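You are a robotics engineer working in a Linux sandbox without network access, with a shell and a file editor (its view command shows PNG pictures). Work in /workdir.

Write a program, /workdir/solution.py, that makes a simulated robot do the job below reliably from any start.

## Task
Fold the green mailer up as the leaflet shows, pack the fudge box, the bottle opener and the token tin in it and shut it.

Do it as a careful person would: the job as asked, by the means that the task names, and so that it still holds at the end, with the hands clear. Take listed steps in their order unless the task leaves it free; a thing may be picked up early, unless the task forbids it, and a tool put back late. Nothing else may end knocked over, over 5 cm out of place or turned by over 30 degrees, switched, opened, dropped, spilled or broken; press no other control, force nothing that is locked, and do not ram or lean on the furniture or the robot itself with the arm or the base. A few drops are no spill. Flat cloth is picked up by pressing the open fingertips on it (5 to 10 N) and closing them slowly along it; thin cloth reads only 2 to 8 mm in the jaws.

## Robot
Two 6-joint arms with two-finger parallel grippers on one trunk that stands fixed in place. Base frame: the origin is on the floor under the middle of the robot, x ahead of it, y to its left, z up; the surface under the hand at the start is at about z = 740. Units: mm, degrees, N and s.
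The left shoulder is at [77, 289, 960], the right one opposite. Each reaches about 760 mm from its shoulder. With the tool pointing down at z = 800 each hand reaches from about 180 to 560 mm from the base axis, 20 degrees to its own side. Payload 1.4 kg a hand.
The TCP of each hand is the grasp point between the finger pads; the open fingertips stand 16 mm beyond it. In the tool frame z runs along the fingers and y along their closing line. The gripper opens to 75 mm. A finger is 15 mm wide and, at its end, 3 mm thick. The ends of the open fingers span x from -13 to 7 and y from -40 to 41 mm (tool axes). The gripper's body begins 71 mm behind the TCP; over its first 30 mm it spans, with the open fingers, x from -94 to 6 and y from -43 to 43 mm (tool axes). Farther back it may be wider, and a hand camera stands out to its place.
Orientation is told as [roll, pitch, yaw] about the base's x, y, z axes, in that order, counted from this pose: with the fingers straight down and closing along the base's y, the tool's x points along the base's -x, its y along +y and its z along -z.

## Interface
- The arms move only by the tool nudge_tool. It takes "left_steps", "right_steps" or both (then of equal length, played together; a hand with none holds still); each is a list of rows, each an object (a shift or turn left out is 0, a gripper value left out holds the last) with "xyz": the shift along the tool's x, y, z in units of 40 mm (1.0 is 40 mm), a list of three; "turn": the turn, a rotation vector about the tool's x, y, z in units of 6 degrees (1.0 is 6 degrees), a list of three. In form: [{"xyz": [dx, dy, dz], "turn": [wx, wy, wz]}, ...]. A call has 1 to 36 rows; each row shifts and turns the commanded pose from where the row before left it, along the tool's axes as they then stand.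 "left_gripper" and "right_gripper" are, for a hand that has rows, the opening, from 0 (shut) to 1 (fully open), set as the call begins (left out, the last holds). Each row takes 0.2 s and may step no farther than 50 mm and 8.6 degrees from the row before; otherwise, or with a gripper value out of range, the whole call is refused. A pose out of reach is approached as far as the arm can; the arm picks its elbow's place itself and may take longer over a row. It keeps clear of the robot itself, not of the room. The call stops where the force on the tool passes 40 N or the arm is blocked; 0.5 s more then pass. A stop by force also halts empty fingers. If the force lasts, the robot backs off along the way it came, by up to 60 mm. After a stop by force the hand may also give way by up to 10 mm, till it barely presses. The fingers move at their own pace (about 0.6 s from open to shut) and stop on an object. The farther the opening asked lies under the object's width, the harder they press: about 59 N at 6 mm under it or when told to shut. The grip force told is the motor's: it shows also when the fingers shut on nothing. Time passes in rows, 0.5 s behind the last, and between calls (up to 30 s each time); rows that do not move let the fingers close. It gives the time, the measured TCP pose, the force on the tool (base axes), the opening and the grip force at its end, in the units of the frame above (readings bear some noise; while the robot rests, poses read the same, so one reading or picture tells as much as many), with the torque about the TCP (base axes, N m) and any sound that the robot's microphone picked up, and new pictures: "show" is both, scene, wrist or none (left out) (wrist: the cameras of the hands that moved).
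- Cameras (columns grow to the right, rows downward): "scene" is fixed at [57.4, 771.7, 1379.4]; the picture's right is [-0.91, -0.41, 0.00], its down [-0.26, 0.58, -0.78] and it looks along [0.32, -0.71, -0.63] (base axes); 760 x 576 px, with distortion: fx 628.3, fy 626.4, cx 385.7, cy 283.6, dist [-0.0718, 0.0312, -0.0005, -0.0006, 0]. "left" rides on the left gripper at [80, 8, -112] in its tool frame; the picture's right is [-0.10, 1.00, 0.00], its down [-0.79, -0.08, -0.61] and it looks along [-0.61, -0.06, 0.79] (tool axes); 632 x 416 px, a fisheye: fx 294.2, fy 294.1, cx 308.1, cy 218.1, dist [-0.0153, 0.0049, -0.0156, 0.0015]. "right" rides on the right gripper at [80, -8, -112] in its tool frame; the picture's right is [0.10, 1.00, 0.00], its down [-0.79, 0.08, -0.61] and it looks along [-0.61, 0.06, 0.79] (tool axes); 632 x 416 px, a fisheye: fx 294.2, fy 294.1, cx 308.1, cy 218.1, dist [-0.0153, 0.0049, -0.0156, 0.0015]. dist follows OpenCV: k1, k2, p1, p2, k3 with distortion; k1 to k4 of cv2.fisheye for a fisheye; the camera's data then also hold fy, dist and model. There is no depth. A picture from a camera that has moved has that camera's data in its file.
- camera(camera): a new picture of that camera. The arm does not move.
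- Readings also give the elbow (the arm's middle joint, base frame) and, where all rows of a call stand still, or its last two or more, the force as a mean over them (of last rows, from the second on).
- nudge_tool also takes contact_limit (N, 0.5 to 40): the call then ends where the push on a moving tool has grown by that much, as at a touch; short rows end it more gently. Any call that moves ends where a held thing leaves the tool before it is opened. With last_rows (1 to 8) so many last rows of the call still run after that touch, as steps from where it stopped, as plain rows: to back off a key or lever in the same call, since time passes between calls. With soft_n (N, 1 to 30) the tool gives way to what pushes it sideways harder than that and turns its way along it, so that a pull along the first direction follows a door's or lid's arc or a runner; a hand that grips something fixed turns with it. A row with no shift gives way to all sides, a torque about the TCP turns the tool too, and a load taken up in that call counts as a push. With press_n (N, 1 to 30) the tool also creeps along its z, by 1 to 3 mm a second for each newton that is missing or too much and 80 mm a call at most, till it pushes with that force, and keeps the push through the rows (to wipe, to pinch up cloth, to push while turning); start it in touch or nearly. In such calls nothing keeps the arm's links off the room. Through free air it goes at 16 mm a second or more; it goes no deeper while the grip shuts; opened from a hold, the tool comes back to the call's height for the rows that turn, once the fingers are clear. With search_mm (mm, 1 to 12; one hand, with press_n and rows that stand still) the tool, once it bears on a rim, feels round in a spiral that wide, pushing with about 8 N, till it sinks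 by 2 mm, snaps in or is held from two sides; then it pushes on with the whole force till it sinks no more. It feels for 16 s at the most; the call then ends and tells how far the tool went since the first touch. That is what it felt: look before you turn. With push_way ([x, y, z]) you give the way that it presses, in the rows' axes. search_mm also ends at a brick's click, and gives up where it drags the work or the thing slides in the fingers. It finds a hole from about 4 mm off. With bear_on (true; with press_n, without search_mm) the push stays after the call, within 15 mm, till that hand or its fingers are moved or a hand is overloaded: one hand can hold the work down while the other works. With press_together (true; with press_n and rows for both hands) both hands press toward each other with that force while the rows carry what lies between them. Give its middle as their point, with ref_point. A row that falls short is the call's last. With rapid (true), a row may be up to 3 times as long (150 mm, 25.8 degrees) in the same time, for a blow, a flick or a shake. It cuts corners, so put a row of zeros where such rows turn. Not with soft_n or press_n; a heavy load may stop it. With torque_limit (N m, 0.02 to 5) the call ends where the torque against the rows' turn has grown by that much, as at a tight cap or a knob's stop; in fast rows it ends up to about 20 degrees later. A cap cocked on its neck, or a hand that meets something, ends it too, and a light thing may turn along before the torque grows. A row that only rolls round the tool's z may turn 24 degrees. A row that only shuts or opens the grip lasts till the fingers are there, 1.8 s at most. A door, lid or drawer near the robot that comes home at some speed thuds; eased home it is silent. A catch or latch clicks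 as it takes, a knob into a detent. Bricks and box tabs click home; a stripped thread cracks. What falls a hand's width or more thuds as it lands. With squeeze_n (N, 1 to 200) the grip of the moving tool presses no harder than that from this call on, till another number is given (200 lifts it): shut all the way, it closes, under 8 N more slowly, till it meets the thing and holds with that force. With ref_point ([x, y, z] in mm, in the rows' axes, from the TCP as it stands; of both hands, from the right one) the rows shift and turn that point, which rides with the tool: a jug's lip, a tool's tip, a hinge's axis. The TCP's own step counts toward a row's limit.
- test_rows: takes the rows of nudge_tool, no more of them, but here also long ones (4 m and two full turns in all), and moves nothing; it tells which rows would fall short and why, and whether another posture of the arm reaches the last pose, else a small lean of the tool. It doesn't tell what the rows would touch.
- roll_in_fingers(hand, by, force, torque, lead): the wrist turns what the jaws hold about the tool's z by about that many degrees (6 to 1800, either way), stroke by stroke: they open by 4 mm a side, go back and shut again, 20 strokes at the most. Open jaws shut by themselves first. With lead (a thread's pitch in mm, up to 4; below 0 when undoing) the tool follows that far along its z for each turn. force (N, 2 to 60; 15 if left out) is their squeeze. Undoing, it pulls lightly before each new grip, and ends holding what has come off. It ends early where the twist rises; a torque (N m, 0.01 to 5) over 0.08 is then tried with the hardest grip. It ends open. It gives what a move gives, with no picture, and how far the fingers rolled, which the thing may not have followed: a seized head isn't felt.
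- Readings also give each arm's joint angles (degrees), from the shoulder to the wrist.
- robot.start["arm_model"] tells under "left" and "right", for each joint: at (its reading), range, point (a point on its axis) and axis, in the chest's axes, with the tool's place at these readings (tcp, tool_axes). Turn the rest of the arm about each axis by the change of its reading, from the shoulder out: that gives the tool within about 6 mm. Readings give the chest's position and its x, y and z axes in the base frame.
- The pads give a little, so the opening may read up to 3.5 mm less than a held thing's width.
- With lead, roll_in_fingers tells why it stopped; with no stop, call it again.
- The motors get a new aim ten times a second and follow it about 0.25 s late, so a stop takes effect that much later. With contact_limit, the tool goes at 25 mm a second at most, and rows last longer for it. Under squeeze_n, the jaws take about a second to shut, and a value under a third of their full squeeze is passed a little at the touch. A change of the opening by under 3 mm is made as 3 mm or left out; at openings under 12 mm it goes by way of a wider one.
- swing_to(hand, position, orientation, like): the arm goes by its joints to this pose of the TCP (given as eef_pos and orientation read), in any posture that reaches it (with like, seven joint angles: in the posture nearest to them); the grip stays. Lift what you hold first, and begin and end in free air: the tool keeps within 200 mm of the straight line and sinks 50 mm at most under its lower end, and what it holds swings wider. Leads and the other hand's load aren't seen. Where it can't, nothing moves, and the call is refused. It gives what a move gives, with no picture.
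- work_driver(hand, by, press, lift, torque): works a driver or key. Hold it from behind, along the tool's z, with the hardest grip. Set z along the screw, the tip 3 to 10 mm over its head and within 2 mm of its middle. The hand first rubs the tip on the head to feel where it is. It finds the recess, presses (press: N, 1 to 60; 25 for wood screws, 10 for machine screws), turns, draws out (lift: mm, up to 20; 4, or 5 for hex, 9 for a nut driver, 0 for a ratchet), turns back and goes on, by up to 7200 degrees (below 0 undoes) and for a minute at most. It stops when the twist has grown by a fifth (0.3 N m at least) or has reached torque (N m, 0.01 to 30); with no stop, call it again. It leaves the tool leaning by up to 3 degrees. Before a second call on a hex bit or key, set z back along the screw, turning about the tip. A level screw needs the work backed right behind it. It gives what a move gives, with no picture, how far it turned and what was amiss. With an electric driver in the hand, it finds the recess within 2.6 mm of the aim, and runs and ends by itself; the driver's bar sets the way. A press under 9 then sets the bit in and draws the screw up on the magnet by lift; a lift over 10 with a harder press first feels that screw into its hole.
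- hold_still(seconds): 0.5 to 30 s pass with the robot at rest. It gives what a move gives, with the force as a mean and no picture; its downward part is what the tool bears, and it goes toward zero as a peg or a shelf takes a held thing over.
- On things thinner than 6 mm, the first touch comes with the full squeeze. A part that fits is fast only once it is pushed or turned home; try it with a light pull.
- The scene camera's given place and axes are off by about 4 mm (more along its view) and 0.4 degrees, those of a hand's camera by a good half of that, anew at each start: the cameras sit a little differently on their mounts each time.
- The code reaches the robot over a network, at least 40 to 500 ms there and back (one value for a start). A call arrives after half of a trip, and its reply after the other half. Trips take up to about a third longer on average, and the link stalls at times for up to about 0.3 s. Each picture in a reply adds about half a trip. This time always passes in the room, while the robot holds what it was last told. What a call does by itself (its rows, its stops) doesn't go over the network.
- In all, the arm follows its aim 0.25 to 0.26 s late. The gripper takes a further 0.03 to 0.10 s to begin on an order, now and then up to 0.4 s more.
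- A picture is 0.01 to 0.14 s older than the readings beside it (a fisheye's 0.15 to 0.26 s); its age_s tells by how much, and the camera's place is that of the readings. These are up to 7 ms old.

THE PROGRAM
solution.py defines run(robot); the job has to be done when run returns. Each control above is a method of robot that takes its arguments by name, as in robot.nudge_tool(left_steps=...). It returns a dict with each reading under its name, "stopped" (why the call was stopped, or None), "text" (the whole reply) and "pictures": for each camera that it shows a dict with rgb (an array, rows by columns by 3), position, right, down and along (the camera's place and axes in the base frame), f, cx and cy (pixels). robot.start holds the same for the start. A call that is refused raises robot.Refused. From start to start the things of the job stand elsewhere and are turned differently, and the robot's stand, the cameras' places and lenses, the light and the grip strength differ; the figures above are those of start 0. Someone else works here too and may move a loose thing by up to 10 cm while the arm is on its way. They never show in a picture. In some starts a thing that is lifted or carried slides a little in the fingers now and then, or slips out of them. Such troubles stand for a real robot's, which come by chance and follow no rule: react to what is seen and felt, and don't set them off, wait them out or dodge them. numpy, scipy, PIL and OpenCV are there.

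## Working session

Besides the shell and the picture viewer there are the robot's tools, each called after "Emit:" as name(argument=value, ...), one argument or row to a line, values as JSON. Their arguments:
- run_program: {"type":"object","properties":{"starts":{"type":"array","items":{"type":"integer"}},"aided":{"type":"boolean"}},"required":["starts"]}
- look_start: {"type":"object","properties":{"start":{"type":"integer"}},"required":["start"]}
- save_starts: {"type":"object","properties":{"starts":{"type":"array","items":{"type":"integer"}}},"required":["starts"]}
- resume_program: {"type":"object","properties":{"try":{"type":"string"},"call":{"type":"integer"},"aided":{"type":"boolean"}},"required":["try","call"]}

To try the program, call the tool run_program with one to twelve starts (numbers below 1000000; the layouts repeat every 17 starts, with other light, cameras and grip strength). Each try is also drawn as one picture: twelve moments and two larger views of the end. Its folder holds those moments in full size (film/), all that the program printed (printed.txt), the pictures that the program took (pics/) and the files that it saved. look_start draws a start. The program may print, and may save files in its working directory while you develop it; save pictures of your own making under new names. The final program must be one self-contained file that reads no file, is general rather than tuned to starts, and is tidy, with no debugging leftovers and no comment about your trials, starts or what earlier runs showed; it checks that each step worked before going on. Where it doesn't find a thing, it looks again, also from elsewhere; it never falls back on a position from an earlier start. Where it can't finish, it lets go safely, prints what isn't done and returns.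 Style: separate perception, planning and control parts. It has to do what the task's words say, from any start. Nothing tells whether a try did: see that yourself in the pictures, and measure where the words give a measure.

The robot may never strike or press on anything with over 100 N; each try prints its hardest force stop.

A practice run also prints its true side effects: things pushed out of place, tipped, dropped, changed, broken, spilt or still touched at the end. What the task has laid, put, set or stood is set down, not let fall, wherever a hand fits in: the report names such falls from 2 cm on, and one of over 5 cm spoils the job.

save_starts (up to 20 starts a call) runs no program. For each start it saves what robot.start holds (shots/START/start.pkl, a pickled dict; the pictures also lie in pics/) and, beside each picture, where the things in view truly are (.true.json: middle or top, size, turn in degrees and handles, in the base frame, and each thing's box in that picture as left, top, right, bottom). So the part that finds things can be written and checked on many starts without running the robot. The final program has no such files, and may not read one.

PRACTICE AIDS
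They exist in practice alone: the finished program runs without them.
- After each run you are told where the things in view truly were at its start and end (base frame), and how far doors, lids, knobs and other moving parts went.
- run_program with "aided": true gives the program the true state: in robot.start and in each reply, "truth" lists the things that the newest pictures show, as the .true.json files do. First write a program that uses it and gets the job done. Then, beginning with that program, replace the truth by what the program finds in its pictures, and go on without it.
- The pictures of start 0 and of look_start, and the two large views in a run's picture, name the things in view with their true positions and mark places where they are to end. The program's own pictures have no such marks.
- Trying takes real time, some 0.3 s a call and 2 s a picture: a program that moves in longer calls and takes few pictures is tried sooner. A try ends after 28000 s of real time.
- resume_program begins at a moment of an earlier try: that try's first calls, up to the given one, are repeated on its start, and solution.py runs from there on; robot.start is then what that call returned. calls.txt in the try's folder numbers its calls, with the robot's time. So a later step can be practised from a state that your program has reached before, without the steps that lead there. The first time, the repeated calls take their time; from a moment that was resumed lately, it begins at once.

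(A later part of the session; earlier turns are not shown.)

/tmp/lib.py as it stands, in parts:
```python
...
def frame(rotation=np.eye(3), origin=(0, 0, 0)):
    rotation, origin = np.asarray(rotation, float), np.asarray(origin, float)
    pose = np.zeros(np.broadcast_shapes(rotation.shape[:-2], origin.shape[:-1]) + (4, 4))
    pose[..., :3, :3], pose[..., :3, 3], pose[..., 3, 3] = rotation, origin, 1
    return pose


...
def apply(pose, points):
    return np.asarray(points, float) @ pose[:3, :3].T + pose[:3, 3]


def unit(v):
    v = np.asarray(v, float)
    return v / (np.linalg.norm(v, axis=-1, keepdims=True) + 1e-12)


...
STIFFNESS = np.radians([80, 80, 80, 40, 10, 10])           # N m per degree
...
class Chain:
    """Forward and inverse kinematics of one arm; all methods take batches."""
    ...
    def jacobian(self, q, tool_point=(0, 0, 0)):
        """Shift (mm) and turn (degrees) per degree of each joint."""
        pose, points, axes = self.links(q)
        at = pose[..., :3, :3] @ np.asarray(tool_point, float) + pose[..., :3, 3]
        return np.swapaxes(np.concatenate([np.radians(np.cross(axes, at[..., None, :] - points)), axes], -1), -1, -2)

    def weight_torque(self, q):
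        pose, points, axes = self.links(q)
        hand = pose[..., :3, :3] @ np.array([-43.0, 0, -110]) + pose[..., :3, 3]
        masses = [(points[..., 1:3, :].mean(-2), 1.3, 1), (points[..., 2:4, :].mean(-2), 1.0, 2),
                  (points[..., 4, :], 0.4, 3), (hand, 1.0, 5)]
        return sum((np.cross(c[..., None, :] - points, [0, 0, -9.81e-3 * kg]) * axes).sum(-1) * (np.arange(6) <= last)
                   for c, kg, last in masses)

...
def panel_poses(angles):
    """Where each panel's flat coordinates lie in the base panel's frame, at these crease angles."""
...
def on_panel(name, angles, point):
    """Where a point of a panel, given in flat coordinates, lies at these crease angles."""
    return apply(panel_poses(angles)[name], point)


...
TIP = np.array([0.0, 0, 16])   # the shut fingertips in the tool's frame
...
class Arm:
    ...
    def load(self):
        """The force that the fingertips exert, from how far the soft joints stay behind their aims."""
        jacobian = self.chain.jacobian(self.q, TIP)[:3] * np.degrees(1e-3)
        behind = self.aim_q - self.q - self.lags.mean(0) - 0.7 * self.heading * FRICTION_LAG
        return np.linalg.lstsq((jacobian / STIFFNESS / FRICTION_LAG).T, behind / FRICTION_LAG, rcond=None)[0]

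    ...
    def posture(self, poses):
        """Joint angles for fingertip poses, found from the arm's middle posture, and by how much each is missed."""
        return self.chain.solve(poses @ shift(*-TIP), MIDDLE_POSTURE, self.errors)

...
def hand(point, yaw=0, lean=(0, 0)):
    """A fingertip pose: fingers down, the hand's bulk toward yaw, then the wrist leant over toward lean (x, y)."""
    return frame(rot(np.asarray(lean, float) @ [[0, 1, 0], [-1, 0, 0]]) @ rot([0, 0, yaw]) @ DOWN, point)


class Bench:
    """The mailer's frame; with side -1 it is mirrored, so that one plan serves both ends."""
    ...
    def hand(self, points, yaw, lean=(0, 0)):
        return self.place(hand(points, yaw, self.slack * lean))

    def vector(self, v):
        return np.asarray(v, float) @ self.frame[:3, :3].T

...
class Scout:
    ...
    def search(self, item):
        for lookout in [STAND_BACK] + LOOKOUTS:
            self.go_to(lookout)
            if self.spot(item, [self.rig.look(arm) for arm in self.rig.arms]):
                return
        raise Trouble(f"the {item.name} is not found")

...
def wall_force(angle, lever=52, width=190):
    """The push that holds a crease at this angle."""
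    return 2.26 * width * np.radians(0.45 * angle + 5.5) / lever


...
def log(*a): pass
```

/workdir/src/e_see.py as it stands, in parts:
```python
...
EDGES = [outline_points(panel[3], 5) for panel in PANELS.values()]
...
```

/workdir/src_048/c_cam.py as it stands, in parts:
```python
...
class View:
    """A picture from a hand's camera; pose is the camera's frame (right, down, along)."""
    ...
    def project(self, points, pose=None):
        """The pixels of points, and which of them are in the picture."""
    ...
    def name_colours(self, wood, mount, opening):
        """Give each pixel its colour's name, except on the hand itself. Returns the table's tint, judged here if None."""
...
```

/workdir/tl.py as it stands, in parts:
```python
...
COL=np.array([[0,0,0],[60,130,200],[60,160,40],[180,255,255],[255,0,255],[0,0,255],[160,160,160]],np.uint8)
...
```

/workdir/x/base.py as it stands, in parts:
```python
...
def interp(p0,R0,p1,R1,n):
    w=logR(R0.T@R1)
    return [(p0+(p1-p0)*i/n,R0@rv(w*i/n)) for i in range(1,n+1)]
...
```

```bash
cd /workdir; cat tl.py | head -40; cat plan.py | head -40; cat hull.py; cat > /tmp/t.py <<'E'
import sys,pickle;sys.path.insert(0,'/tmp');from lib import *
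np.set_printoptions(precision=1,suppress=True,linewidth=160)
S=pickle.load(open('/workdir/runs/048_start46/07_fold_the_right_ears.pkl','rb'))
a=Arm.__new__(Arm);a.__dict__=S['arms'][1];c=Chain.__new__(Chain);c.__dict__=a.chain;a.chain=c
bench=Bench(S['job']['box'],1);wall='back';way=1;ear=('back ear',1)
grips=np.array([[-58, 50, 33, 0], [0, 45, 33, -3], [45, 30, 27, -28], [90, 22, 20, -38], [135, 22, 20, -38]])
def tip(angle, lever=40): return on_panel(ear, {wall: 88, ear: angle}, [95 + lever, way * 75, -6])
def pose(angle, lever=40):
    yaw, *lean = [np.interp(angle, grips[:, 0], column) for column in grips.T[1:]]
    return bench.hand(tip(angle, lever), yaw, lean)
for an in np.linspace(-35,135,11):
    q,m=a.posture(pose(an));F=bench.vector(wall_force(an + 25, 40, 36) * unit((tip(an + 1) - tip(an - 1)) * [1, 1, 0]))
    J=c.jacobian(q,TIP);push=(J[:3]*np.degrees(1e-3)).T@F/STIFFNESS
    print(an,q,m.round(1),tip(an),np.linalg.norm(F).round(1),push,bench.frame[:3,:3].T@J[:3]@push,c.weight_torque(q))
print(bench.frame[:3,:3].T@c.jacobian(a.posture(pose(50))[0],TIP)[:3])
E
python3 /tmp/t.py
```

```text
import sys,pickle,glob,time;sys.path.insert(0,'/tmp')
from lib import *
np.set_printoptions(precision=1,suppress=True,linewidth=170)
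COL=np.array([[0,0,0],[60,130,200],[60,160,40],[180,255,255],[255,0,255],[0,0,255],[160,160,160]],np.uint8)
def survey(d):
    S=pickle.load(open(d+'/views.pkl','rb'));T={};V=[];wood={}
    for s in S:
        for t in s['truth'] or []: T[t['name']]=t
    st=pickle.load(open('shots/0/start.pkl','rb'))
    for s in S[1:]:
        v=View(s['pic']);v.pose=s['pose'];v.arm=s['arm'];wood[v.arm]=v.name_colours(wood.get(v.arm),Arm(v.arm,st).mount,75);V.append(v)
    return V,T
"""interactive clearance helper"""
import sys,pickle;sys.path.insert(0,'/workdir');sys.path.insert(0,'/tmp')
from lib import *
from hull import hull,ball
np.set_printoptions(precision=0,suppress=True,linewidth=160)
ST=pickle.load(open('/workdir/shots/16/start.pkl','rb'));ARM={1:Arm('right',ST),-1:Arm('left',ST)}
def polydist(o,p):
    a=o[None];b=np.roll(o,-1,0)[None];p=p[:,None];t=np.clip(((p-a)*(b-a)).sum(-1)/((b-a)**2).sum(-1),0,1)
    d=np.linalg.norm(p-a-t[...,None]*(b-a),axis=-1).min(1)
    c=((a[...,1]>p[...,1])!=(b[...,1]>p[...,1]))&(p[...,0]<(b[...,0]-a[...,0])*(p[...,1]-a[...,1])/(b[...,1]-a[...,1]+1e-9)+a[...,0])
    return np.where(c.sum(1)%2,0,d)
def cloud(side,pose,w=0):
    a=ARM[side];q,m=a.joints_for(pose[None]);q=q[0];T=pose@shift(*-TIP)
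    C={k:apply(T,v) for k,v in hull(w,-side).items()}
    P,pts,ax=a.chain.links(q);off=T[:3,3]-P[:3,3];j4,el=pts[3]+off,pts[2]+off;wr=apply(T,[-43,0,-166]);out=ax[4]*np.sign(ax[4]@(pts[4]+off-wr))
    for n,c,r in(('j5m',wr+65*out,35),('j5n',j4+50*out,30),('j4',j4,35),('f1',j4+.2*(el-j4),32),('f2',j4+.45*(el-j4),32)): C[n]=ball(c,r,150)
    marg=np.minimum(q-a.chain.limits[:,0],a.chain.limits[:,1]-q)
    return C,m[0],marg
def clear(side,pose,box,angles,names=('lid','tuck',('wing',1),('wing',-1)),w=0,skip=('tip',)):
    C,m,marg=cloud(side,pose,w);PP=panel_poses(angles);best=(99,'')
    for k,c in C.items():
        if k in skip: continue
        for n in names:
            L=apply(inv(box@PP[n]),c);L=L[np.abs(L[:,2])<best[0]]
            if len(L):
                d=np.hypot(L[:,2]-1.3,polydist(np.array(PANELS[n][3]),L[:,:2])).min()
                if d<best[0]: best=(d,f'{k}-{n if isinstance(n,str) else n[0]}')
        if c[:,2].min()-740<best[0] and k!='finger': best=(c[:,2].min()-740,k+'-table')
        d=np.linalg.norm(np.maximum(0,np.maximum(c-[163,440,855],[-200,-440,815]-c)),axis=-1).min()-22
        if d<best[0]: best=(d,k+'-stand')
    return best[0],best[1],m,marg.min(),marg.argmin()+1
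def show(*a,**k):
    r=clear(*a,**k);return f'{r[0]:.0f}:{r[1]} j{r[4]}:{r[3]:.0f}'+(f' MISS{r[2]:.0f}' if r[2]>1 else '')
p0=np.array([[-3,0,5,12],[-25,0,-35,25],[-43,25,-85,30],[-43,-25,-85,30],[-70,0,-85,28],[-43,0,-130,32],[85,8,-118,25],[30,0,-118,20],[-43,0,-166,35]],float)
RAD=np.r_[p0[:,3],35,30,35,36,45,45];NM=['tip','fing','bodyA','bodyB','bodyC','motor','cam','boom','j5','j5m','j5n','j4','fore1','fore2','fore3']
def sph(side,pose):
    a=ARM[side];q=a.joints_for(pose[None])[0][0]
    P,pts,ax=a.chain.links(q);c=apply(P,p0[:,:3]*[1,-side,1])
    j4,el=pts[3],pts[2];w=c[8];out=ax[4]*np.sign(ax[4]@(pts[4]-w))
    return np.vstack([c,w+65*out,j4+50*out,j4,j4+.2*(el-j4),j4+.45*(el-j4),j4+.7*(el-j4)])
import numpy as np
def box(x,y,z,st=7):
    g=np.stack(np.meshgrid(*[np.linspace(a,b,max(2,int((b-a)/st)+1)) for a,b in(x,y,z)],indexing='ij'),-1)
    m=np.ones(g.shape[:3],bool);m[1:-1,1:-1,1:-1]=False;return g[m]
def ball(c,r,n=60):
    i=np.arange(n)+.5;p=np.arccos(1-2*i/n);t=np.pi*(1+5**.5)*i
    return np.array(c)+r*np.c_[np.cos(t)*np.sin(p),np.sin(t)*np.sin(p),np.cos(p)]
def hull(w,side=1):
    """points in the tool frame, names"""
    P={}
    f=[]
    for z in np.arange(16,-72,-5.):
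        x0=np.interp(-z,[-16,10,35,55,71],[-13,-27,-52,-88,-90]);t=np.interp(-z,[-16,44,71],[3,22,22])
        for s in(-1,1):
            for x in np.linspace(x0,7,max(2,int((7-x0)/7))):
                f+=[[x,s*w/2,z],[x,s*min(w/2+t,max(43,w/2+3)),z]]
    f=np.array(f);P['tip']=f[f[:,2]>-15];P['finger']=f[f[:,2]<=-15]
    P['body']=box((-94,6),(-43,43),(-101,-71))
    P['motor']=np.array([[-43+33*np.cos(a),33*np.sin(a),z] for a in np.arange(0,6.28,.25) for z in np.arange(-101,-200,-8)])
    P['cam']=np.vstack([ball((88,8*side,-120),24),box((-10,80),(-6,6),(-135,-120))])
    return P
-35.0 [ 7.  55.3 83.  34.3 57.5 50.9] 0.0 [123.6  88.5  16.3] 0.0 [-0.  0.  0.  0.  0. -0.] [ 0.1 -0.1 -0.1] [ 0.  10.7  4.2  0.3  0.3 -0. ]
-18.0 [ 6.1 52.7 88.3 31.2 57.6 51.6] 0.0 [130.8  78.9  16.6] 0.3 [-0.   0.   0.1  0.1  0.1 -0.1] [ 0.3 -0.9 -0.7] [ 0.  10.4  4.1  0.3  0.3 -0. ]
-1.0 [ 5.7 50.  93.9 27.7 57.7 52.8] 0.0 [134.9  67.6  17. ] 0.6 [ 0.   0.1  0.2  0.2 -0.  -0.1] [-0.  -2.1 -1.1] [ 0.  10.   4.   0.4  0.3 -0. ]
16.0 [  6.5  41.5 110.7   9.5  61.2  61.5] 0.0 [135.5  55.6  17.4] 0.9 [ 0.1  0.1  0.2  0.3 -0.3 -0.1] [-1.2 -3.7 -1.3] [ 0.   9.   3.7  0.6  0.3 -0. ]
33.0 [  8.5  35.3 125.7  -9.7  65.9  70.8] 0.0 [132.5  43.9  17.8] 1.1 [ 0.2  0.1  0.3  0.3 -0.8 -0.1] [-3.  -5.4 -1.2] [ 0.   8.   3.4  0.9  0.2 -0. ]
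50.0 [ 11.7  32.5 136.6 -25.8  71.5  79. ] 0.0 [126.3  33.6  18.2] 1.4 [ 0.4  0.1  0.3  0.2 -1.3 -0.1] [-5.  -6.3 -0.7] [ 0.   7.2  3.   1.   0.1 -0. ]
67.0 [ 15.6  31.2 141.7 -33.3  77.3  84.6] 0.0 [117.3  25.6  18.5] 1.7 [ 0.5  0.1  0.2  0.1 -1.7 -0.1] [-6.9 -6.2  0.3] [ 0.   6.9  2.8  1.1  0.1 -0. ]
84.0 [ 20.2  31.1 145.1 -39.8  83.7  90.3] 0.0 [106.4  20.6  18.7] 1.9 [ 0.6 -0.  -0.  -0.  -1.9  0. ] [-8.6 -4.9  2. ] [ 0.   6.7  2.6  1.2  0.1 -0. ]
101.0 [ 23.5  31.5 145.4 -41.5  87.1  93.4] 0.0 [94.5 18.9 18.7] 2.2 [ 0.6 -0.1 -0.3 -0.2 -1.9  0.1] [-9.7 -2.6  4.1] [ 0.   6.7  2.6  1.2  0.  -0. ]
118.0 [ 25.5  32.1 143.8 -40.6  88.5  94.9] 0.0 [82.7 20.8 18.6] 2.5 [ 0.5 -0.2 -0.5 -0.4 -1.5  0.3] [-9.6  0.6  6.4] [ 0.   6.9  2.7  1.2  0.  -0. ]
135.0 [ 27.   33.  141.5 -39.1  89.4  96. ] 0.0 [71.9 26.1 18.5] 2.8 [ 0.3 -0.3 -0.7 -0.6 -0.9  0.4] [-8.3  4.5  8.5] [ 0.   7.1  2.8  1.2  0.  -0. ]
[[-6.5  0.7  1.5  0.7  2.5 -0.3]
 [-3.1 -3.4 -7.2 -3.3  1.6  0.5]
 [ 0.  -6.6 -4.2 -2.3 -1.4  0.5]]
```

```bash
cd /workdir; grep -l "rolled" runs/*/log.txt; for r in 034 035 038; do ./lg2 $r "front,back,outer,top,inner" | grep -v "^  TXT" | sed -n '/tipped/,/pressed/p' | cut -c1-200 | head -36; done
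```

```text
runs/030_start16/log.txt
runs/031_start16/log.txt
runs/032_start16/log.txt
runs/034_start16/log.txt
runs/036_start16/log.txt
runs/037_start16/log.txt
runs/038_start16/log.txt
475.5 tipped [43.1 -60.1 52.1] lag [-1.3 0.1 0.3] w 2.6 F [2 7] L front ear=81.6 R back ear=89.5 R front ear=89.5 R inner=85.8 R outer=89.6 R top=93.5 back=88.1 front=89.3
477.4 under [216.8 -15.7 7.7] lag [-0.8 0.7 1.3] w 0 F [5 6] 
[394.3 -1.5] -90.34
480.3 down [36.7 -60 45.7] lag [-1.7 -0 -1.7] w 29.4 F [5 7] L inner=2.8 L outer=3.8 L top=3
495.9 raised [124.1 -16.3 76.7] lag [0.9 1.3 -1.7] w 0 F [4 26] L back ear=87.2 L front ear=87.6 L inner=3.3 L outer=68.5 L top=4.5 R inner=85.9 front=88.7
== roll_side -1 495.9
499 upright [94.8 -29 70.2] lag [-2 9 0.2] w 46.5 F [4 25] L back ear=90.1 L front ear=90.1 L inner=11.4 L outer=90.4 L top=29.5
501.8 rolled [74.2 -18.4 63.7] lag [3.9 -1.6 -2.4] w 46.5 F [6 25] L back ear=90 L front ear=90 L inner=10 L top=76.5
503.7 down -0 [75.1 -18.4 58.2] lag [2.4 -1.6 -1.3] w 46.9 F [6 25] L back ear=89.8 L front ear=89.8 L outer=90.3 L top=87.4
505.6 down -0.1 [73.6 -18 47.9] lag [3.5 -2 -1.9] w 46.9 F [6 25] L back ear=89.9 L front ear=89.9 L inner=13.8 L outer=90.4 L top=99.5
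507.3 down 0.1 [73 -18.1 32.6] lag [4 -1.9 0.4] w 46.9 F [6 25] L back ear=90 L front ear=90 L inner=31.7 L top=99.7
508.9 near [81.5 -18.8 18.4] lag [5 -1.2 -3.1] w 28.1 F [7 25] L back ear=89.9 L front ear=89.9 L inner=59.8 L top=99.2
511.1 shut [91.7 -17.5 19] lag [3.3 -2.5 1] w 8.2 F [8 26] L back ear=89.7 L front ear=89.7 L inner=113.5 L outer=90.1 L top=66.4 front=88.8
512.9 tilt [90.6 -18.8 17.4] lag [4.5 -1.2 0.2] w 9.2 F [9 24] L back ear=89.9 L front ear=89.9 L inner=109.7 L outer=90.4 L top=70.4
514.5 dragged [89.8 -19.4 7] lag [5.2 -0.6 1.7] w 9.6 F [20 26] L back ear=90 L front ear=90 L inner=100 L top=80.4
516.4 open [95.6 -19 18.9] lag [-0.6 -1 -0.9] w 45.5 F [5 26] L back ear=89.5 L front ear=89.5 L inner=98.8 L outer=89.6 L top=80.5 R top=93.4 front=89.0
519.8 felt [93.1 -18.5 19] lag [1.9 -1.5 -1] w 9.2 F [4 25] L inner=99.6 L outer=89.7 L top=80.8 front=89.1
522.8 up [91.9 -17.6 88.4] lag [3.1 -2.4 -2.9] w 45.2 F [2 25] L inner=98.4 L outer=89.6 front=89.2
529.4 pressed [90.3 -19.8 63.5] lag [1.7 4.8 3.5] w 0 F [25 24] L back ear=90 L front ear=90 L inner=88.4 L outer=90.4 L top=91.9 R inner=86 front=89.3
```

```bash
cd /workdir; for r in 032 034 036 037 038; do echo "# $r"; python3 - $r <<'E'
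import sys,glob,re
for l in open(glob.glob(f'/workdir/runs/{sys.argv[1]}*')[0]+'/log.txt'):
    w=l.split()
    if len(w)>2 and any(k in l[:30] for k in('tipped','down [','raised','upright','rolled','pressed','ear over','let go')):
        g=lambda k:(re.search(r'(?<![A-Z] )'+k+r'=(\S+)',l) or [0,'-'])[1]
        h=lambda k:(re.search(k+r'=(\S+)',l) or [0,'-'])[1]
        print(l[:l.index('[')][:24].ljust(24),'back',g('back'),'front',g('front'),'Rbe',h('R back ear'),'Rfe',h('R front ear'),'Lbe',h('L back ear'),'Lfe',h('L front ear'),'Ro',h('R outer'),'Lo',h('L outer'))
E
done 2>&1 | head -70
```

```text
# 032
417.8 raised             back 74.2 front 73.4 Rbe 82.5 Rfe 82.9 Lbe 79.0 Lfe 83.7 Ro 69.8 Lo -
420.8 upright            back 73.7 front 73.2 Rbe 114.3 Rfe 112.4 Lbe 79.0 Lfe 83.7 Ro 96.3 Lo -
423.7 rolled             back 71.1 front 70.9 Rbe 116.9 Rfe 116.5 Lbe 79.0 Lfe 83.7 Ro 97.4 Lo -
433.4 pressed            back 69.2 front 69.1 Rbe 95.9 Rfe 95.9 Lbe 79.0 Lfe 83.7 Ro 92.3 Lo -
# 034
313.4 back ear over      back 83.5 front 86.1 Rbe 138.1 Rfe -35.7 Lbe -38.1 Lfe -35.7 Ro - Lo -
319.2 let go             back 83.5 front 86.1 Rbe 79.3 Rfe - Lbe -38.1 Lfe -35.7 Ro - Lo -
325.4 front ear over     back 83.5 front 83.6 Rbe 79.3 Rfe 141.6 Lbe -38.1 Lfe -35.7 Ro - Lo -
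331.6 let go             back 83.5 front 83.4 Rbe 79.3 Rfe 81.8 Lbe -38.1 Lfe -35.7 Ro - Lo -
354.4 back ear over      back 83.3 front 83.4 Rbe 79.3 Rfe 81.8 Lbe 139.4 Lfe -35.6 Ro - Lo -
360.3 let go             back 83.1 front 83.4 Rbe 79.3 Rfe 81.8 Lbe 80.3 Lfe - Ro - Lo -
366.7 front ear over     back 83.1 front 84.5 Rbe 79.3 Rfe 81.8 Lbe 80.3 Lfe 141.2 Ro - Lo -
372.9 let go             back 83.1 front 83.5 Rbe 79.3 Rfe 81.8 Lbe 80.3 Lfe 81.8 Ro - Lo -
428.6 raised             back 81.5 front 83.1 Rbe 85.1 Rfe 85.7 Lbe 80.2 Lfe 81.7 Ro 69.8 Lo -
431.7 upright            back 81.4 front 82.9 Rbe 105.0 Rfe 108.9 Lbe 80.2 Lfe 81.6 Ro 92.3 Lo -
434.6 rolled             back 81.3 front 82.9 Rbe 96.0 Rfe 97.5 Lbe 80.2 Lfe 81.6 Ro 91.1 Lo -
444.8 pressed            back 83.2 front 83.3 Rbe 89.5 Rfe 89.5 Lbe 80.1 Lfe 81.6 Ro 89.8 Lo -
# 036
475.6 tipped             back 88.1 front 89.2 Rbe 89.5 Rfe 89.5 Lbe - Lfe 81.6 Ro 89.6 Lo -
480.3 down               back 88.1 front 89.2 Rbe 89.5 Rfe 89.5 Lbe 80.1 Lfe 81.6 Ro 89.6 Lo 3.8
496.1 raised             back 87.7 front 88.7 Rbe 89.5 Rfe 89.5 Lbe 86.9 Lfe 87.3 Ro 89.6 Lo 65.9
499.2 upright            back 87.8 front 88.7 Rbe 89.5 Rfe 89.5 Lbe 90.1 Lfe 90.1 Ro 89.6 Lo 90.4
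502.0 rolled             back 87.8 front 88.7 Rbe 89.5 Rfe 89.5 Lbe 90.0 Lfe 90.0 Ro 89.6 Lo 90.4
521.7 pressed            back 87.6 front 87.9 Rbe - Rfe 89.5 Lbe 89.5 Lfe 89.5 Ro - Lo 89.7
# 037
475.5 tipped             back 88.1 front 89.3 Rbe 89.5 Rfe 89.5 Lbe - Lfe 81.6 Ro 89.6 Lo -
480.3 down               back 88.1 front 89.3 Rbe 89.5 Rfe 89.5 Lbe - Lfe 81.6 Ro 89.6 Lo 3.8
495.9 raised             back - front 88.7 Rbe 89.5 Rfe 89.5 Lbe 87.1 Lfe 87.5 Ro 89.6 Lo 67.8
498.7 upright            back - front 88.7 Rbe 89.5 Rfe 89.5 Lbe 90.0 Lfe 90.0 Ro 89.6 Lo 90.4
501.6 rolled             back - front 88.7 Rbe 89.5 Rfe 89.5 Lbe 90.0 Lfe 90.0 Ro 89.6 Lo 90.4
520.6 pressed            back 88.1 front 88.8 Rbe - Rfe 89.5 Lbe 90.0 Lfe 90.0 Ro - Lo 90.5
# 038
475.5 tipped             back 88.1 front 89.3 Rbe 89.5 Rfe 89.5 Lbe - Lfe 81.6 Ro 89.6 Lo -
480.3 down               back 88.1 front 89.3 Rbe 89.5 Rfe 89.5 Lbe - Lfe 81.6 Ro 89.6 Lo 3.8
495.9 raised             back - front 88.7 Rbe 89.5 Rfe 89.5 Lbe 87.2 Lfe 87.6 Ro 89.6 Lo 68.5
499.0 upright            back - front 88.7 Rbe 89.5 Rfe 89.5 Lbe 90.1 Lfe 90.1 Ro 89.6 Lo 90.4
501.8 rolled             back - front 88.7 Rbe 89.5 Rfe 89.5 Lbe 90.0 Lfe 90.0 Ro 89.6 Lo 90.4
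529.4 pressed            back - front 89.3 Rbe 89.5 Rfe 89.5 Lbe 90.0 Lfe 90.0 Ro 89.6 Lo 90.4
```

```bash
cd /workdir; cat >> tl.py <<'E'
def records(d):
    f=open(d+'/views.pkl','rb');V={};M=[]
    while True:
        try: r=pickle.load(f)
        except EOFError: return V,M
        if r['kind']=='view': V[r['n']]=r
        else: M.append(r)
def view(r):
    v=View(dict(r['pic'],rgb=cv2.imdecode(r['pic']['rgb'],1)));v.pose=r['pose'];v.name_colours(r['wood'],r['mount'],r['width']);return v
def draw(v,box=None,angles=None,lab=False):
    im=np.ascontiguousarray(COL[v.colours] if lab else np.uint8(v.rgb)[...,::-1])
    if box is not None:
        P=panel_poses(angles)
        for (n,p),e in zip(P.items(),EDGES):
            uv=v.project(apply(box@p,np.c_[e,np.full(len(e),1.3)]))[0];cv2.polylines(im,[np.int32(uv*4)],True,(255,0,255),1,cv2.LINE_AA,2)
    return im
E
cat src/c_cam.py; cat > /tmp/t.py <<'E'
import sys;sys.path.insert(0,'/workdir');from tl import *
V,M=records('runs/048_start47');m=[x for x in M if x['stage'].startswith('08')][0]
vs=[view(V[n]) for n in m['views']]
cv2.imwrite('pics/a.png',np.vstack([np.hstack([draw(v) for v in vs]),np.hstack([draw(v,m['M'],m['A'],True) for v in vs])]))
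E
python3 /tmp/t.py
```

```text
# ======================================================================
# Perception: cameras and colours
# ======================================================================

UNSEEN, WOOD, GREEN, CREAM, BROWN, RED, GREY = range(7)
# colour, then log(red / green) and log(green / blue) beyond those of the table
PALETTE = np.array([[WOOD, 0, 0], [WOOD, .06, .18], [WOOD, .12, .36], [WOOD, -.04, -.11], [GREEN, -.6, -.12],
                    [CREAM, -.17, -.15], [BROWN, .23, .08], [BROWN, .16, -.08], [RED, .6, -.3], [RED, .25, -.35],
                    [GREY, -.13, -.28], [GREY, -.25, -.42], [GREY, -.35, -.3]])
FINGER = np.array([[8, -1, 17], [-14, -1, 17], [8, 4, 17], [8, 23, -44], [8, -1, -71], [8, 23, -71], [-90, -1, -53], [-90, 23, -53]])
PALM = np.array([[x, y, z] for x in (-96, 8) for y in (-62, 62) for z in (-69, -112)])
FINGER_CORNERS = np.array([[6.5, -39, 15], [6.5, 39, 15]])


class View:
    """A picture from a hand's camera; pose is the camera's frame (right, down, along)."""

    def __init__(self, picture):
        self.rgb = np.asarray(picture["rgb"], np.float32)
        self.focal = np.array([picture["f"], picture.get("fy", picture["f"])])
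        self.centre = np.array([picture["cx"], picture["cy"]])
        self.dist = np.array(picture.get("dist", np.zeros(4)), float)
        axes = Rotation.from_matrix(np.array([picture[k] for k in ("right", "down", "along")]).T).as_matrix()
        self.pose = frame(axes, picture["position"])
        self.colours = self.greenness = None

    def project(self, points, pose=None):
        """The pixels of points, and which of them are in the picture."""
        pose = self.pose if pose is None else pose
        x, y, z = np.moveaxis((np.asarray(points, float) - pose[..., None, :3, 3]) @ pose[..., :3, :3], -1, 0)
        k, r = self.dist, np.hypot(x, y) + 1e-9
        angle = np.arctan2(r, z)
        a = np.minimum(angle, 1.3) ** 2
        scale = angle * (1 + a * (k[0] + a * (k[1] + a * (k[2] + a * k[3])))) / r
        uv = np.stack([x * scale, y * scale], -1) * self.focal + self.centre
        return uv, (angle < 1.05) & np.all((uv > 2) & (uv < np.array(self.rgb.shape[1::-1]) - 3), -1)

    def colours_at(self, points):
        uv, seen = self.project(points)
        return sample(self.colours, uv, cv2.INTER_NEAREST) * seen

    def name_colours(self, wood, mount, opening):
        """Give each pixel its colour's name, except on the hand itself. Returns the table's tint, judged here if None."""
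        logs = np.log(cv2.GaussianBlur(self.rgb, (0, 0), 1) + 3)
        tint = logs[..., :2] - logs[..., 1:]
        clear = np.uint8(logs.max(-1) > 2.9)
        for part in (PALM, FINGER + [0, opening / 2, 0], (FINGER + [0, opening / 2, 0]) * [1, -1, 1]):
            points = np.linspace(part[:, None], part, 6).reshape(-1, 3)
            hull = cv2.convexHull(np.int32(self.project(points, mount)[0]))
            cv2.polylines(cv2.fillConvexPoly(clear, hull, 0), [hull], True, 0, 5)
        if wood is None:
            wood = np.median(tint[(tint > [0.2, 0.45]).all(-1) & (logs[..., 1] > 3.5) & (clear > 0)], 0)
        tint -= wood
        nearest = (tint @ np.float32(PALETTE[:, 1:].T) - np.float32((PALETTE[:, 1:] ** 2).sum(1) / 2)).argmax(-1)
        self.colours, self.greenness = np.uint8(PALETTE[:, 0])[nearest] * clear, -tint[..., 0]
        return wood


def sample(image, uv, how=cv2.INTER_LINEAR):
    uv = np.float32(uv)
    return cv2.remap(image, uv[..., 0], uv[..., 1], how).reshape(uv.shape[:-1] + image.shape[2:])


def finger_tips(view, mount):
    """Pixels of the two open fingertips, near where the camera's nominal mount puts them; None if unclear."""
    found = []
    for side in (-1, 1):
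        tip, inside = view.project([FINGER_CORNERS[(side + 1) // 2], [-6, side * 39, -14]], mount)[0]
        corner = np.round(tip).astype(int) - 30
        patch = cv2.GaussianBlur(view.rgb[corner[1]:corner[1] + 90, corner[0]:corner[0] + 60], (0, 0), 0.6)
        u, v = np.round(inside).astype(int) - corner
        finger = np.median(patch[v - 3:v + 4, u - 3:u + 4].reshape(-1, 3), 0)
        around = patch[12:18, 18:42].reshape(-1, 3)
        contrast = np.median(around, 0) - finger
        share = (patch - finger) @ contrast / (contrast @ contrast + 1e-6)
        if np.linalg.norm(contrast) < 20 or share[12:18, 18:42].std() > 0.15:
            return None
        labels = ndimage.label(ndimage.binary_opening(share < 0.5, np.ones((2, 2))))[0]
        rows, cols = np.nonzero((labels == labels[v, u]) & (labels > 0))
        if not len(rows):
            return None
        near = rows < rows.min() + 4
        seen = corner + [cols[near].mean(), rows[near].mean() - 2]
        if np.linalg.norm(seen - tip) > 14:
            return None
        found.append(seen)
    return np.array(found)
```

View /workdir/pics/a.png

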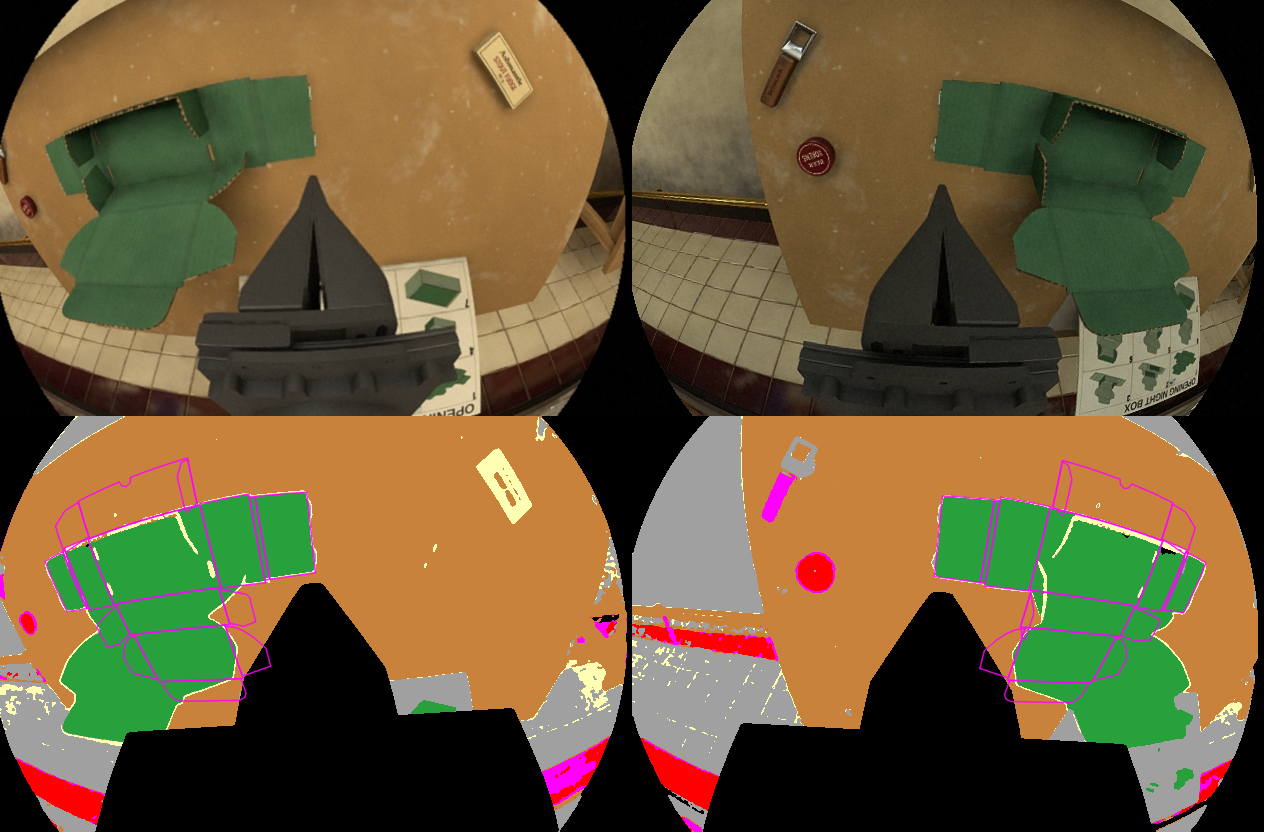

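```bash
cd /workdir; sed -n 80,200p dry.py; cat src/a_geom.py src/d_things.py; cat ed.py
```

```text
        M=J.box if J.table else g['flat_pose'](*LAY['green mailer'])
        for k,P in g['panel_poses'](J.angles).items(): poly(M@P,g['PANELS'][k][3],2.6,(50,68,42))
        for it in J.items:
            P=g['flat_pose'](*LAY[it.name]) if it.pose is None else it.pose
            for part in it.parts:
                for z in np.linspace(part.bottom,part.top,5): poly(P,part.outlines[0],z,{3:(190,152,99),4:(100,52,26),5:(90,30,22),6:(120,103,90)}[part.colours[0]])
        pic['rgb']=im;s.r['t']+=.5;return dict(s.r,pictures={camera:pic})
    def swing_to(s,hand,position,orientation):
        s.a[hand].aim=g['frame'](Rotation.from_euler('xyz',orientation,degrees=True).as_matrix()@g['DOWN'],position);return s.nudge_tool(**{hand+'_steps':[{}]})
    def hold_still(s,seconds): s.r['t']+=seconds;return dict(s.r)
    def test_rows(s,**k): return dict(s.r,text='ok')
r=Robot(int(sys.argv[1]) if len(sys.argv)>1 else 16)
LAY=pickle.load(open('/workdir/layouts.pkl','rb'))[int(sys.argv[1])]
g['DRY']=True;g['STIFFNESS']*=1000
g['run'](r);print('dry ok',r.n,'calls',round(r.r['t']),'s')
W={}
for w in dict.fromkeys(WARN): k,v=w.split(': ',1) if w.count(': ')==1 else w.rsplit(': ',1);W.setdefault(k,[]).append(v)
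for k,v in W.items(): 'turn_square:move({arm: blend' in k or print(k,'=>',' | '.join(v)[:130])
from collections import namedtuple
from functools import partial

import numpy as np
import cv2
from scipy import ndimage, spatial
from scipy.spatial.transform import Rotation

# ======================================================================
# Geometry: poses are 4 x 4 matrices, lengths in mm, angles in degrees
# ======================================================================

DOWN = np.diag([-1.0, 1.0, -1.0])
UP = np.array([0.0, 0, 1])
TABLE_Z = 740.0


def rot(vector):
    """Rotation matrices from rotation vectors."""
    v = np.radians(np.asarray(vector, float))
    return Rotation.from_rotvec(v.reshape(-1, 3)).as_matrix().reshape(v.shape[:-1] + (3, 3))


def unrot(matrix):
    """Rotation vectors from rotation matrices."""
    m = np.asarray(matrix)[..., :3, :3]
    return np.degrees(Rotation.from_matrix(m.reshape(-1, 3, 3)).as_rotvec()).reshape(m.shape[:-2] + (3,))


def frame(rotation=np.eye(3), origin=(0, 0, 0)):
    rotation, origin = np.asarray(rotation, float), np.asarray(origin, float)
    pose = np.zeros(np.broadcast_shapes(rotation.shape[:-2], origin.shape[:-1]) + (4, 4))
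    pose[..., :3, :3], pose[..., :3, 3], pose[..., 3, 3] = rotation, origin, 1
    return pose


def shift(x, y, z):
    return frame(origin=(x, y, z))


def turn_about(point, vector):
    r = rot(vector)
    return frame(r, point - r @ np.asarray(point, float))


def flat_pose(x, y, yaw, z=TABLE_Z):
    """A level frame; as a rule it lies on the table."""
    return frame(rot(np.multiply.outer(yaw, UP)), np.stack(np.broadcast_arrays(x, y, z), -1))


def yaw_of(pose):
    return np.degrees(np.arctan2(pose[1, 0], pose[0, 0]))


def laid_flat(pose):
    return flat_pose(pose[0, 3], pose[1, 3], yaw_of(pose))


def wrap(angle, period=360):
    return (angle + period / 2) % period - period / 2


def apply(pose, points):
    return np.asarray(points, float) @ pose[:3, :3].T + pose[:3, 3]


def unit(v):
    v = np.asarray(v, float)
    return v / (np.linalg.norm(v, axis=-1, keepdims=True) + 1e-12)


def gap(a, b):
    """Shift and turn that lead from pose b to pose a."""
    turn = unrot(a[..., :3, :3] @ np.swapaxes(b[..., :3, :3], -1, -2))
    return np.concatenate([a[..., :3, 3] - b[..., :3, 3], turn], -1)


def nudged(pose, step):
    return frame(rot(step[..., 3:]) @ pose[..., :3, :3], pose[..., :3, 3] + step[..., :3])


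def blend(a, b, share):
    return nudged(a, np.multiply.outer(share, gap(b, a)))


def outline_points(corners, step):
    """Points along a closed outline."""
    corners = np.asarray(corners, float)
    return np.vstack([np.linspace(a, b, int(np.linalg.norm(b - a) / step) + 1, endpoint=False)
                      for a, b in zip(corners, np.roll(corners, -1, 0))])


def improve(misfit, guess, expected, spread, tolerance):
    """One robust Gauss-Newton step; misfit takes a batch of guesses. Also gives the uncertainty that is left."""
    misses = misfit(np.vstack([guess, guess + 1e-3 * np.diag(spread)]))
    slopes = (misses[1:] - misses[0]) / 1e-3
    weighted = slopes / (1 + (misses[0] / tolerance) ** 2)
    doubt = np.linalg.inv(weighted @ slopes.T + np.eye(len(guess)))
    return guess - spread * (doubt @ (weighted @ misses[0] + (guess - expected) / spread)), spread * np.sqrt(doubt.diagonal())


inv = np.linalg.inv


# ======================================================================
# The things to pack
# ======================================================================

class Item:
    """A flat thing; x runs along it. slot is its place in the box, tilt how it is leant going in."""
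    height = 17

    def __init__(self, name, size, parts, grip_width, grip_at, slot, tilt, lead=3):
        self.name, (self.length, self.width), self.parts = name, size, parts
        self.grip_width, self.grip_at, self.slot, self.tilt = grip_width, grip_at, slot, tilt
        self.lead = lead   # how far the grip lies toward the hand's camera
        self.round = self.length == self.width
        self.radius = self.length / 2 + (0 if self.round else 5)
        self.turns = np.arange(0, 360, 20 if self.round else 180)
        self.pose = None

    @property
    def side(self):
        return LEFT if self.pose[1, 3] > 60 else RIGHT

    def footprint(self):
        return apply(self.pose, np.pad(outline_points(np.vstack([part.outlines[0] for part in self.parts]), 12), ((0, 0), (0, 1))))[:, :2]

    def grips(self, pitches):
        """Fingertip poses in the item's frame, leant toward the hand's bulk by these angles."""
        return np.array([frame(rot([0, 0, turn]), (self.grip_at, 0, 0))
                         @ hand([-self.lead, 0, 5.5 + np.sin(np.radians(pitch)) * (13 if pitch > 0 else -7)], 0, (pitch, 0))
                         for turn in self.turns for pitch in pitches])


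Part = namedtuple("Part", "colours weight outlines bottom top")


def things_to_pack():
    def oblong(first, last, width):
        return [[(first, -width / 2), (last, -width / 2), (last, width / 2), (first, width / 2)]]

    disc = [26.5 * rot(np.outer(np.arange(0, 360, 15), UP))[:, :2, 0]]
    return [Item("fudge box", (100, 48), [Part([CREAM], 1, oblong(-50, 50, 48), 5, 17)], 48, 0, (-28, 23), 15, lead=8),
            Item("bottle opener", (114, 34), [Part([BROWN], 0.7, oblong(-57, 21, 24), 2, 15),
                                              Part([GREY, CREAM], 0.35, oblong(21, 57, 34), 7, 10)], 26, -6, (-20, -22), 0),
            Item("token tin", (53, 53), [Part([RED, BROWN], 1, disc, 0, 17)], 53, 0, (53, 21), 16)]
def edit(f,*pairs):
    f='/workdir/'+f;s=open(f).read()
    for a,b in pairs:
        assert s.count(a)==1,(a,s.count(a));s=s.replace(a,b)
    open(f,'w').write(s)
def cut(f,a,b,new=''):
    f='/workdir/'+f;s=open(f).read();i=s.index(a);j=s.index(b,i) if b else len(s);open(f,'w').write(s[:i]+new+s[j:])
```

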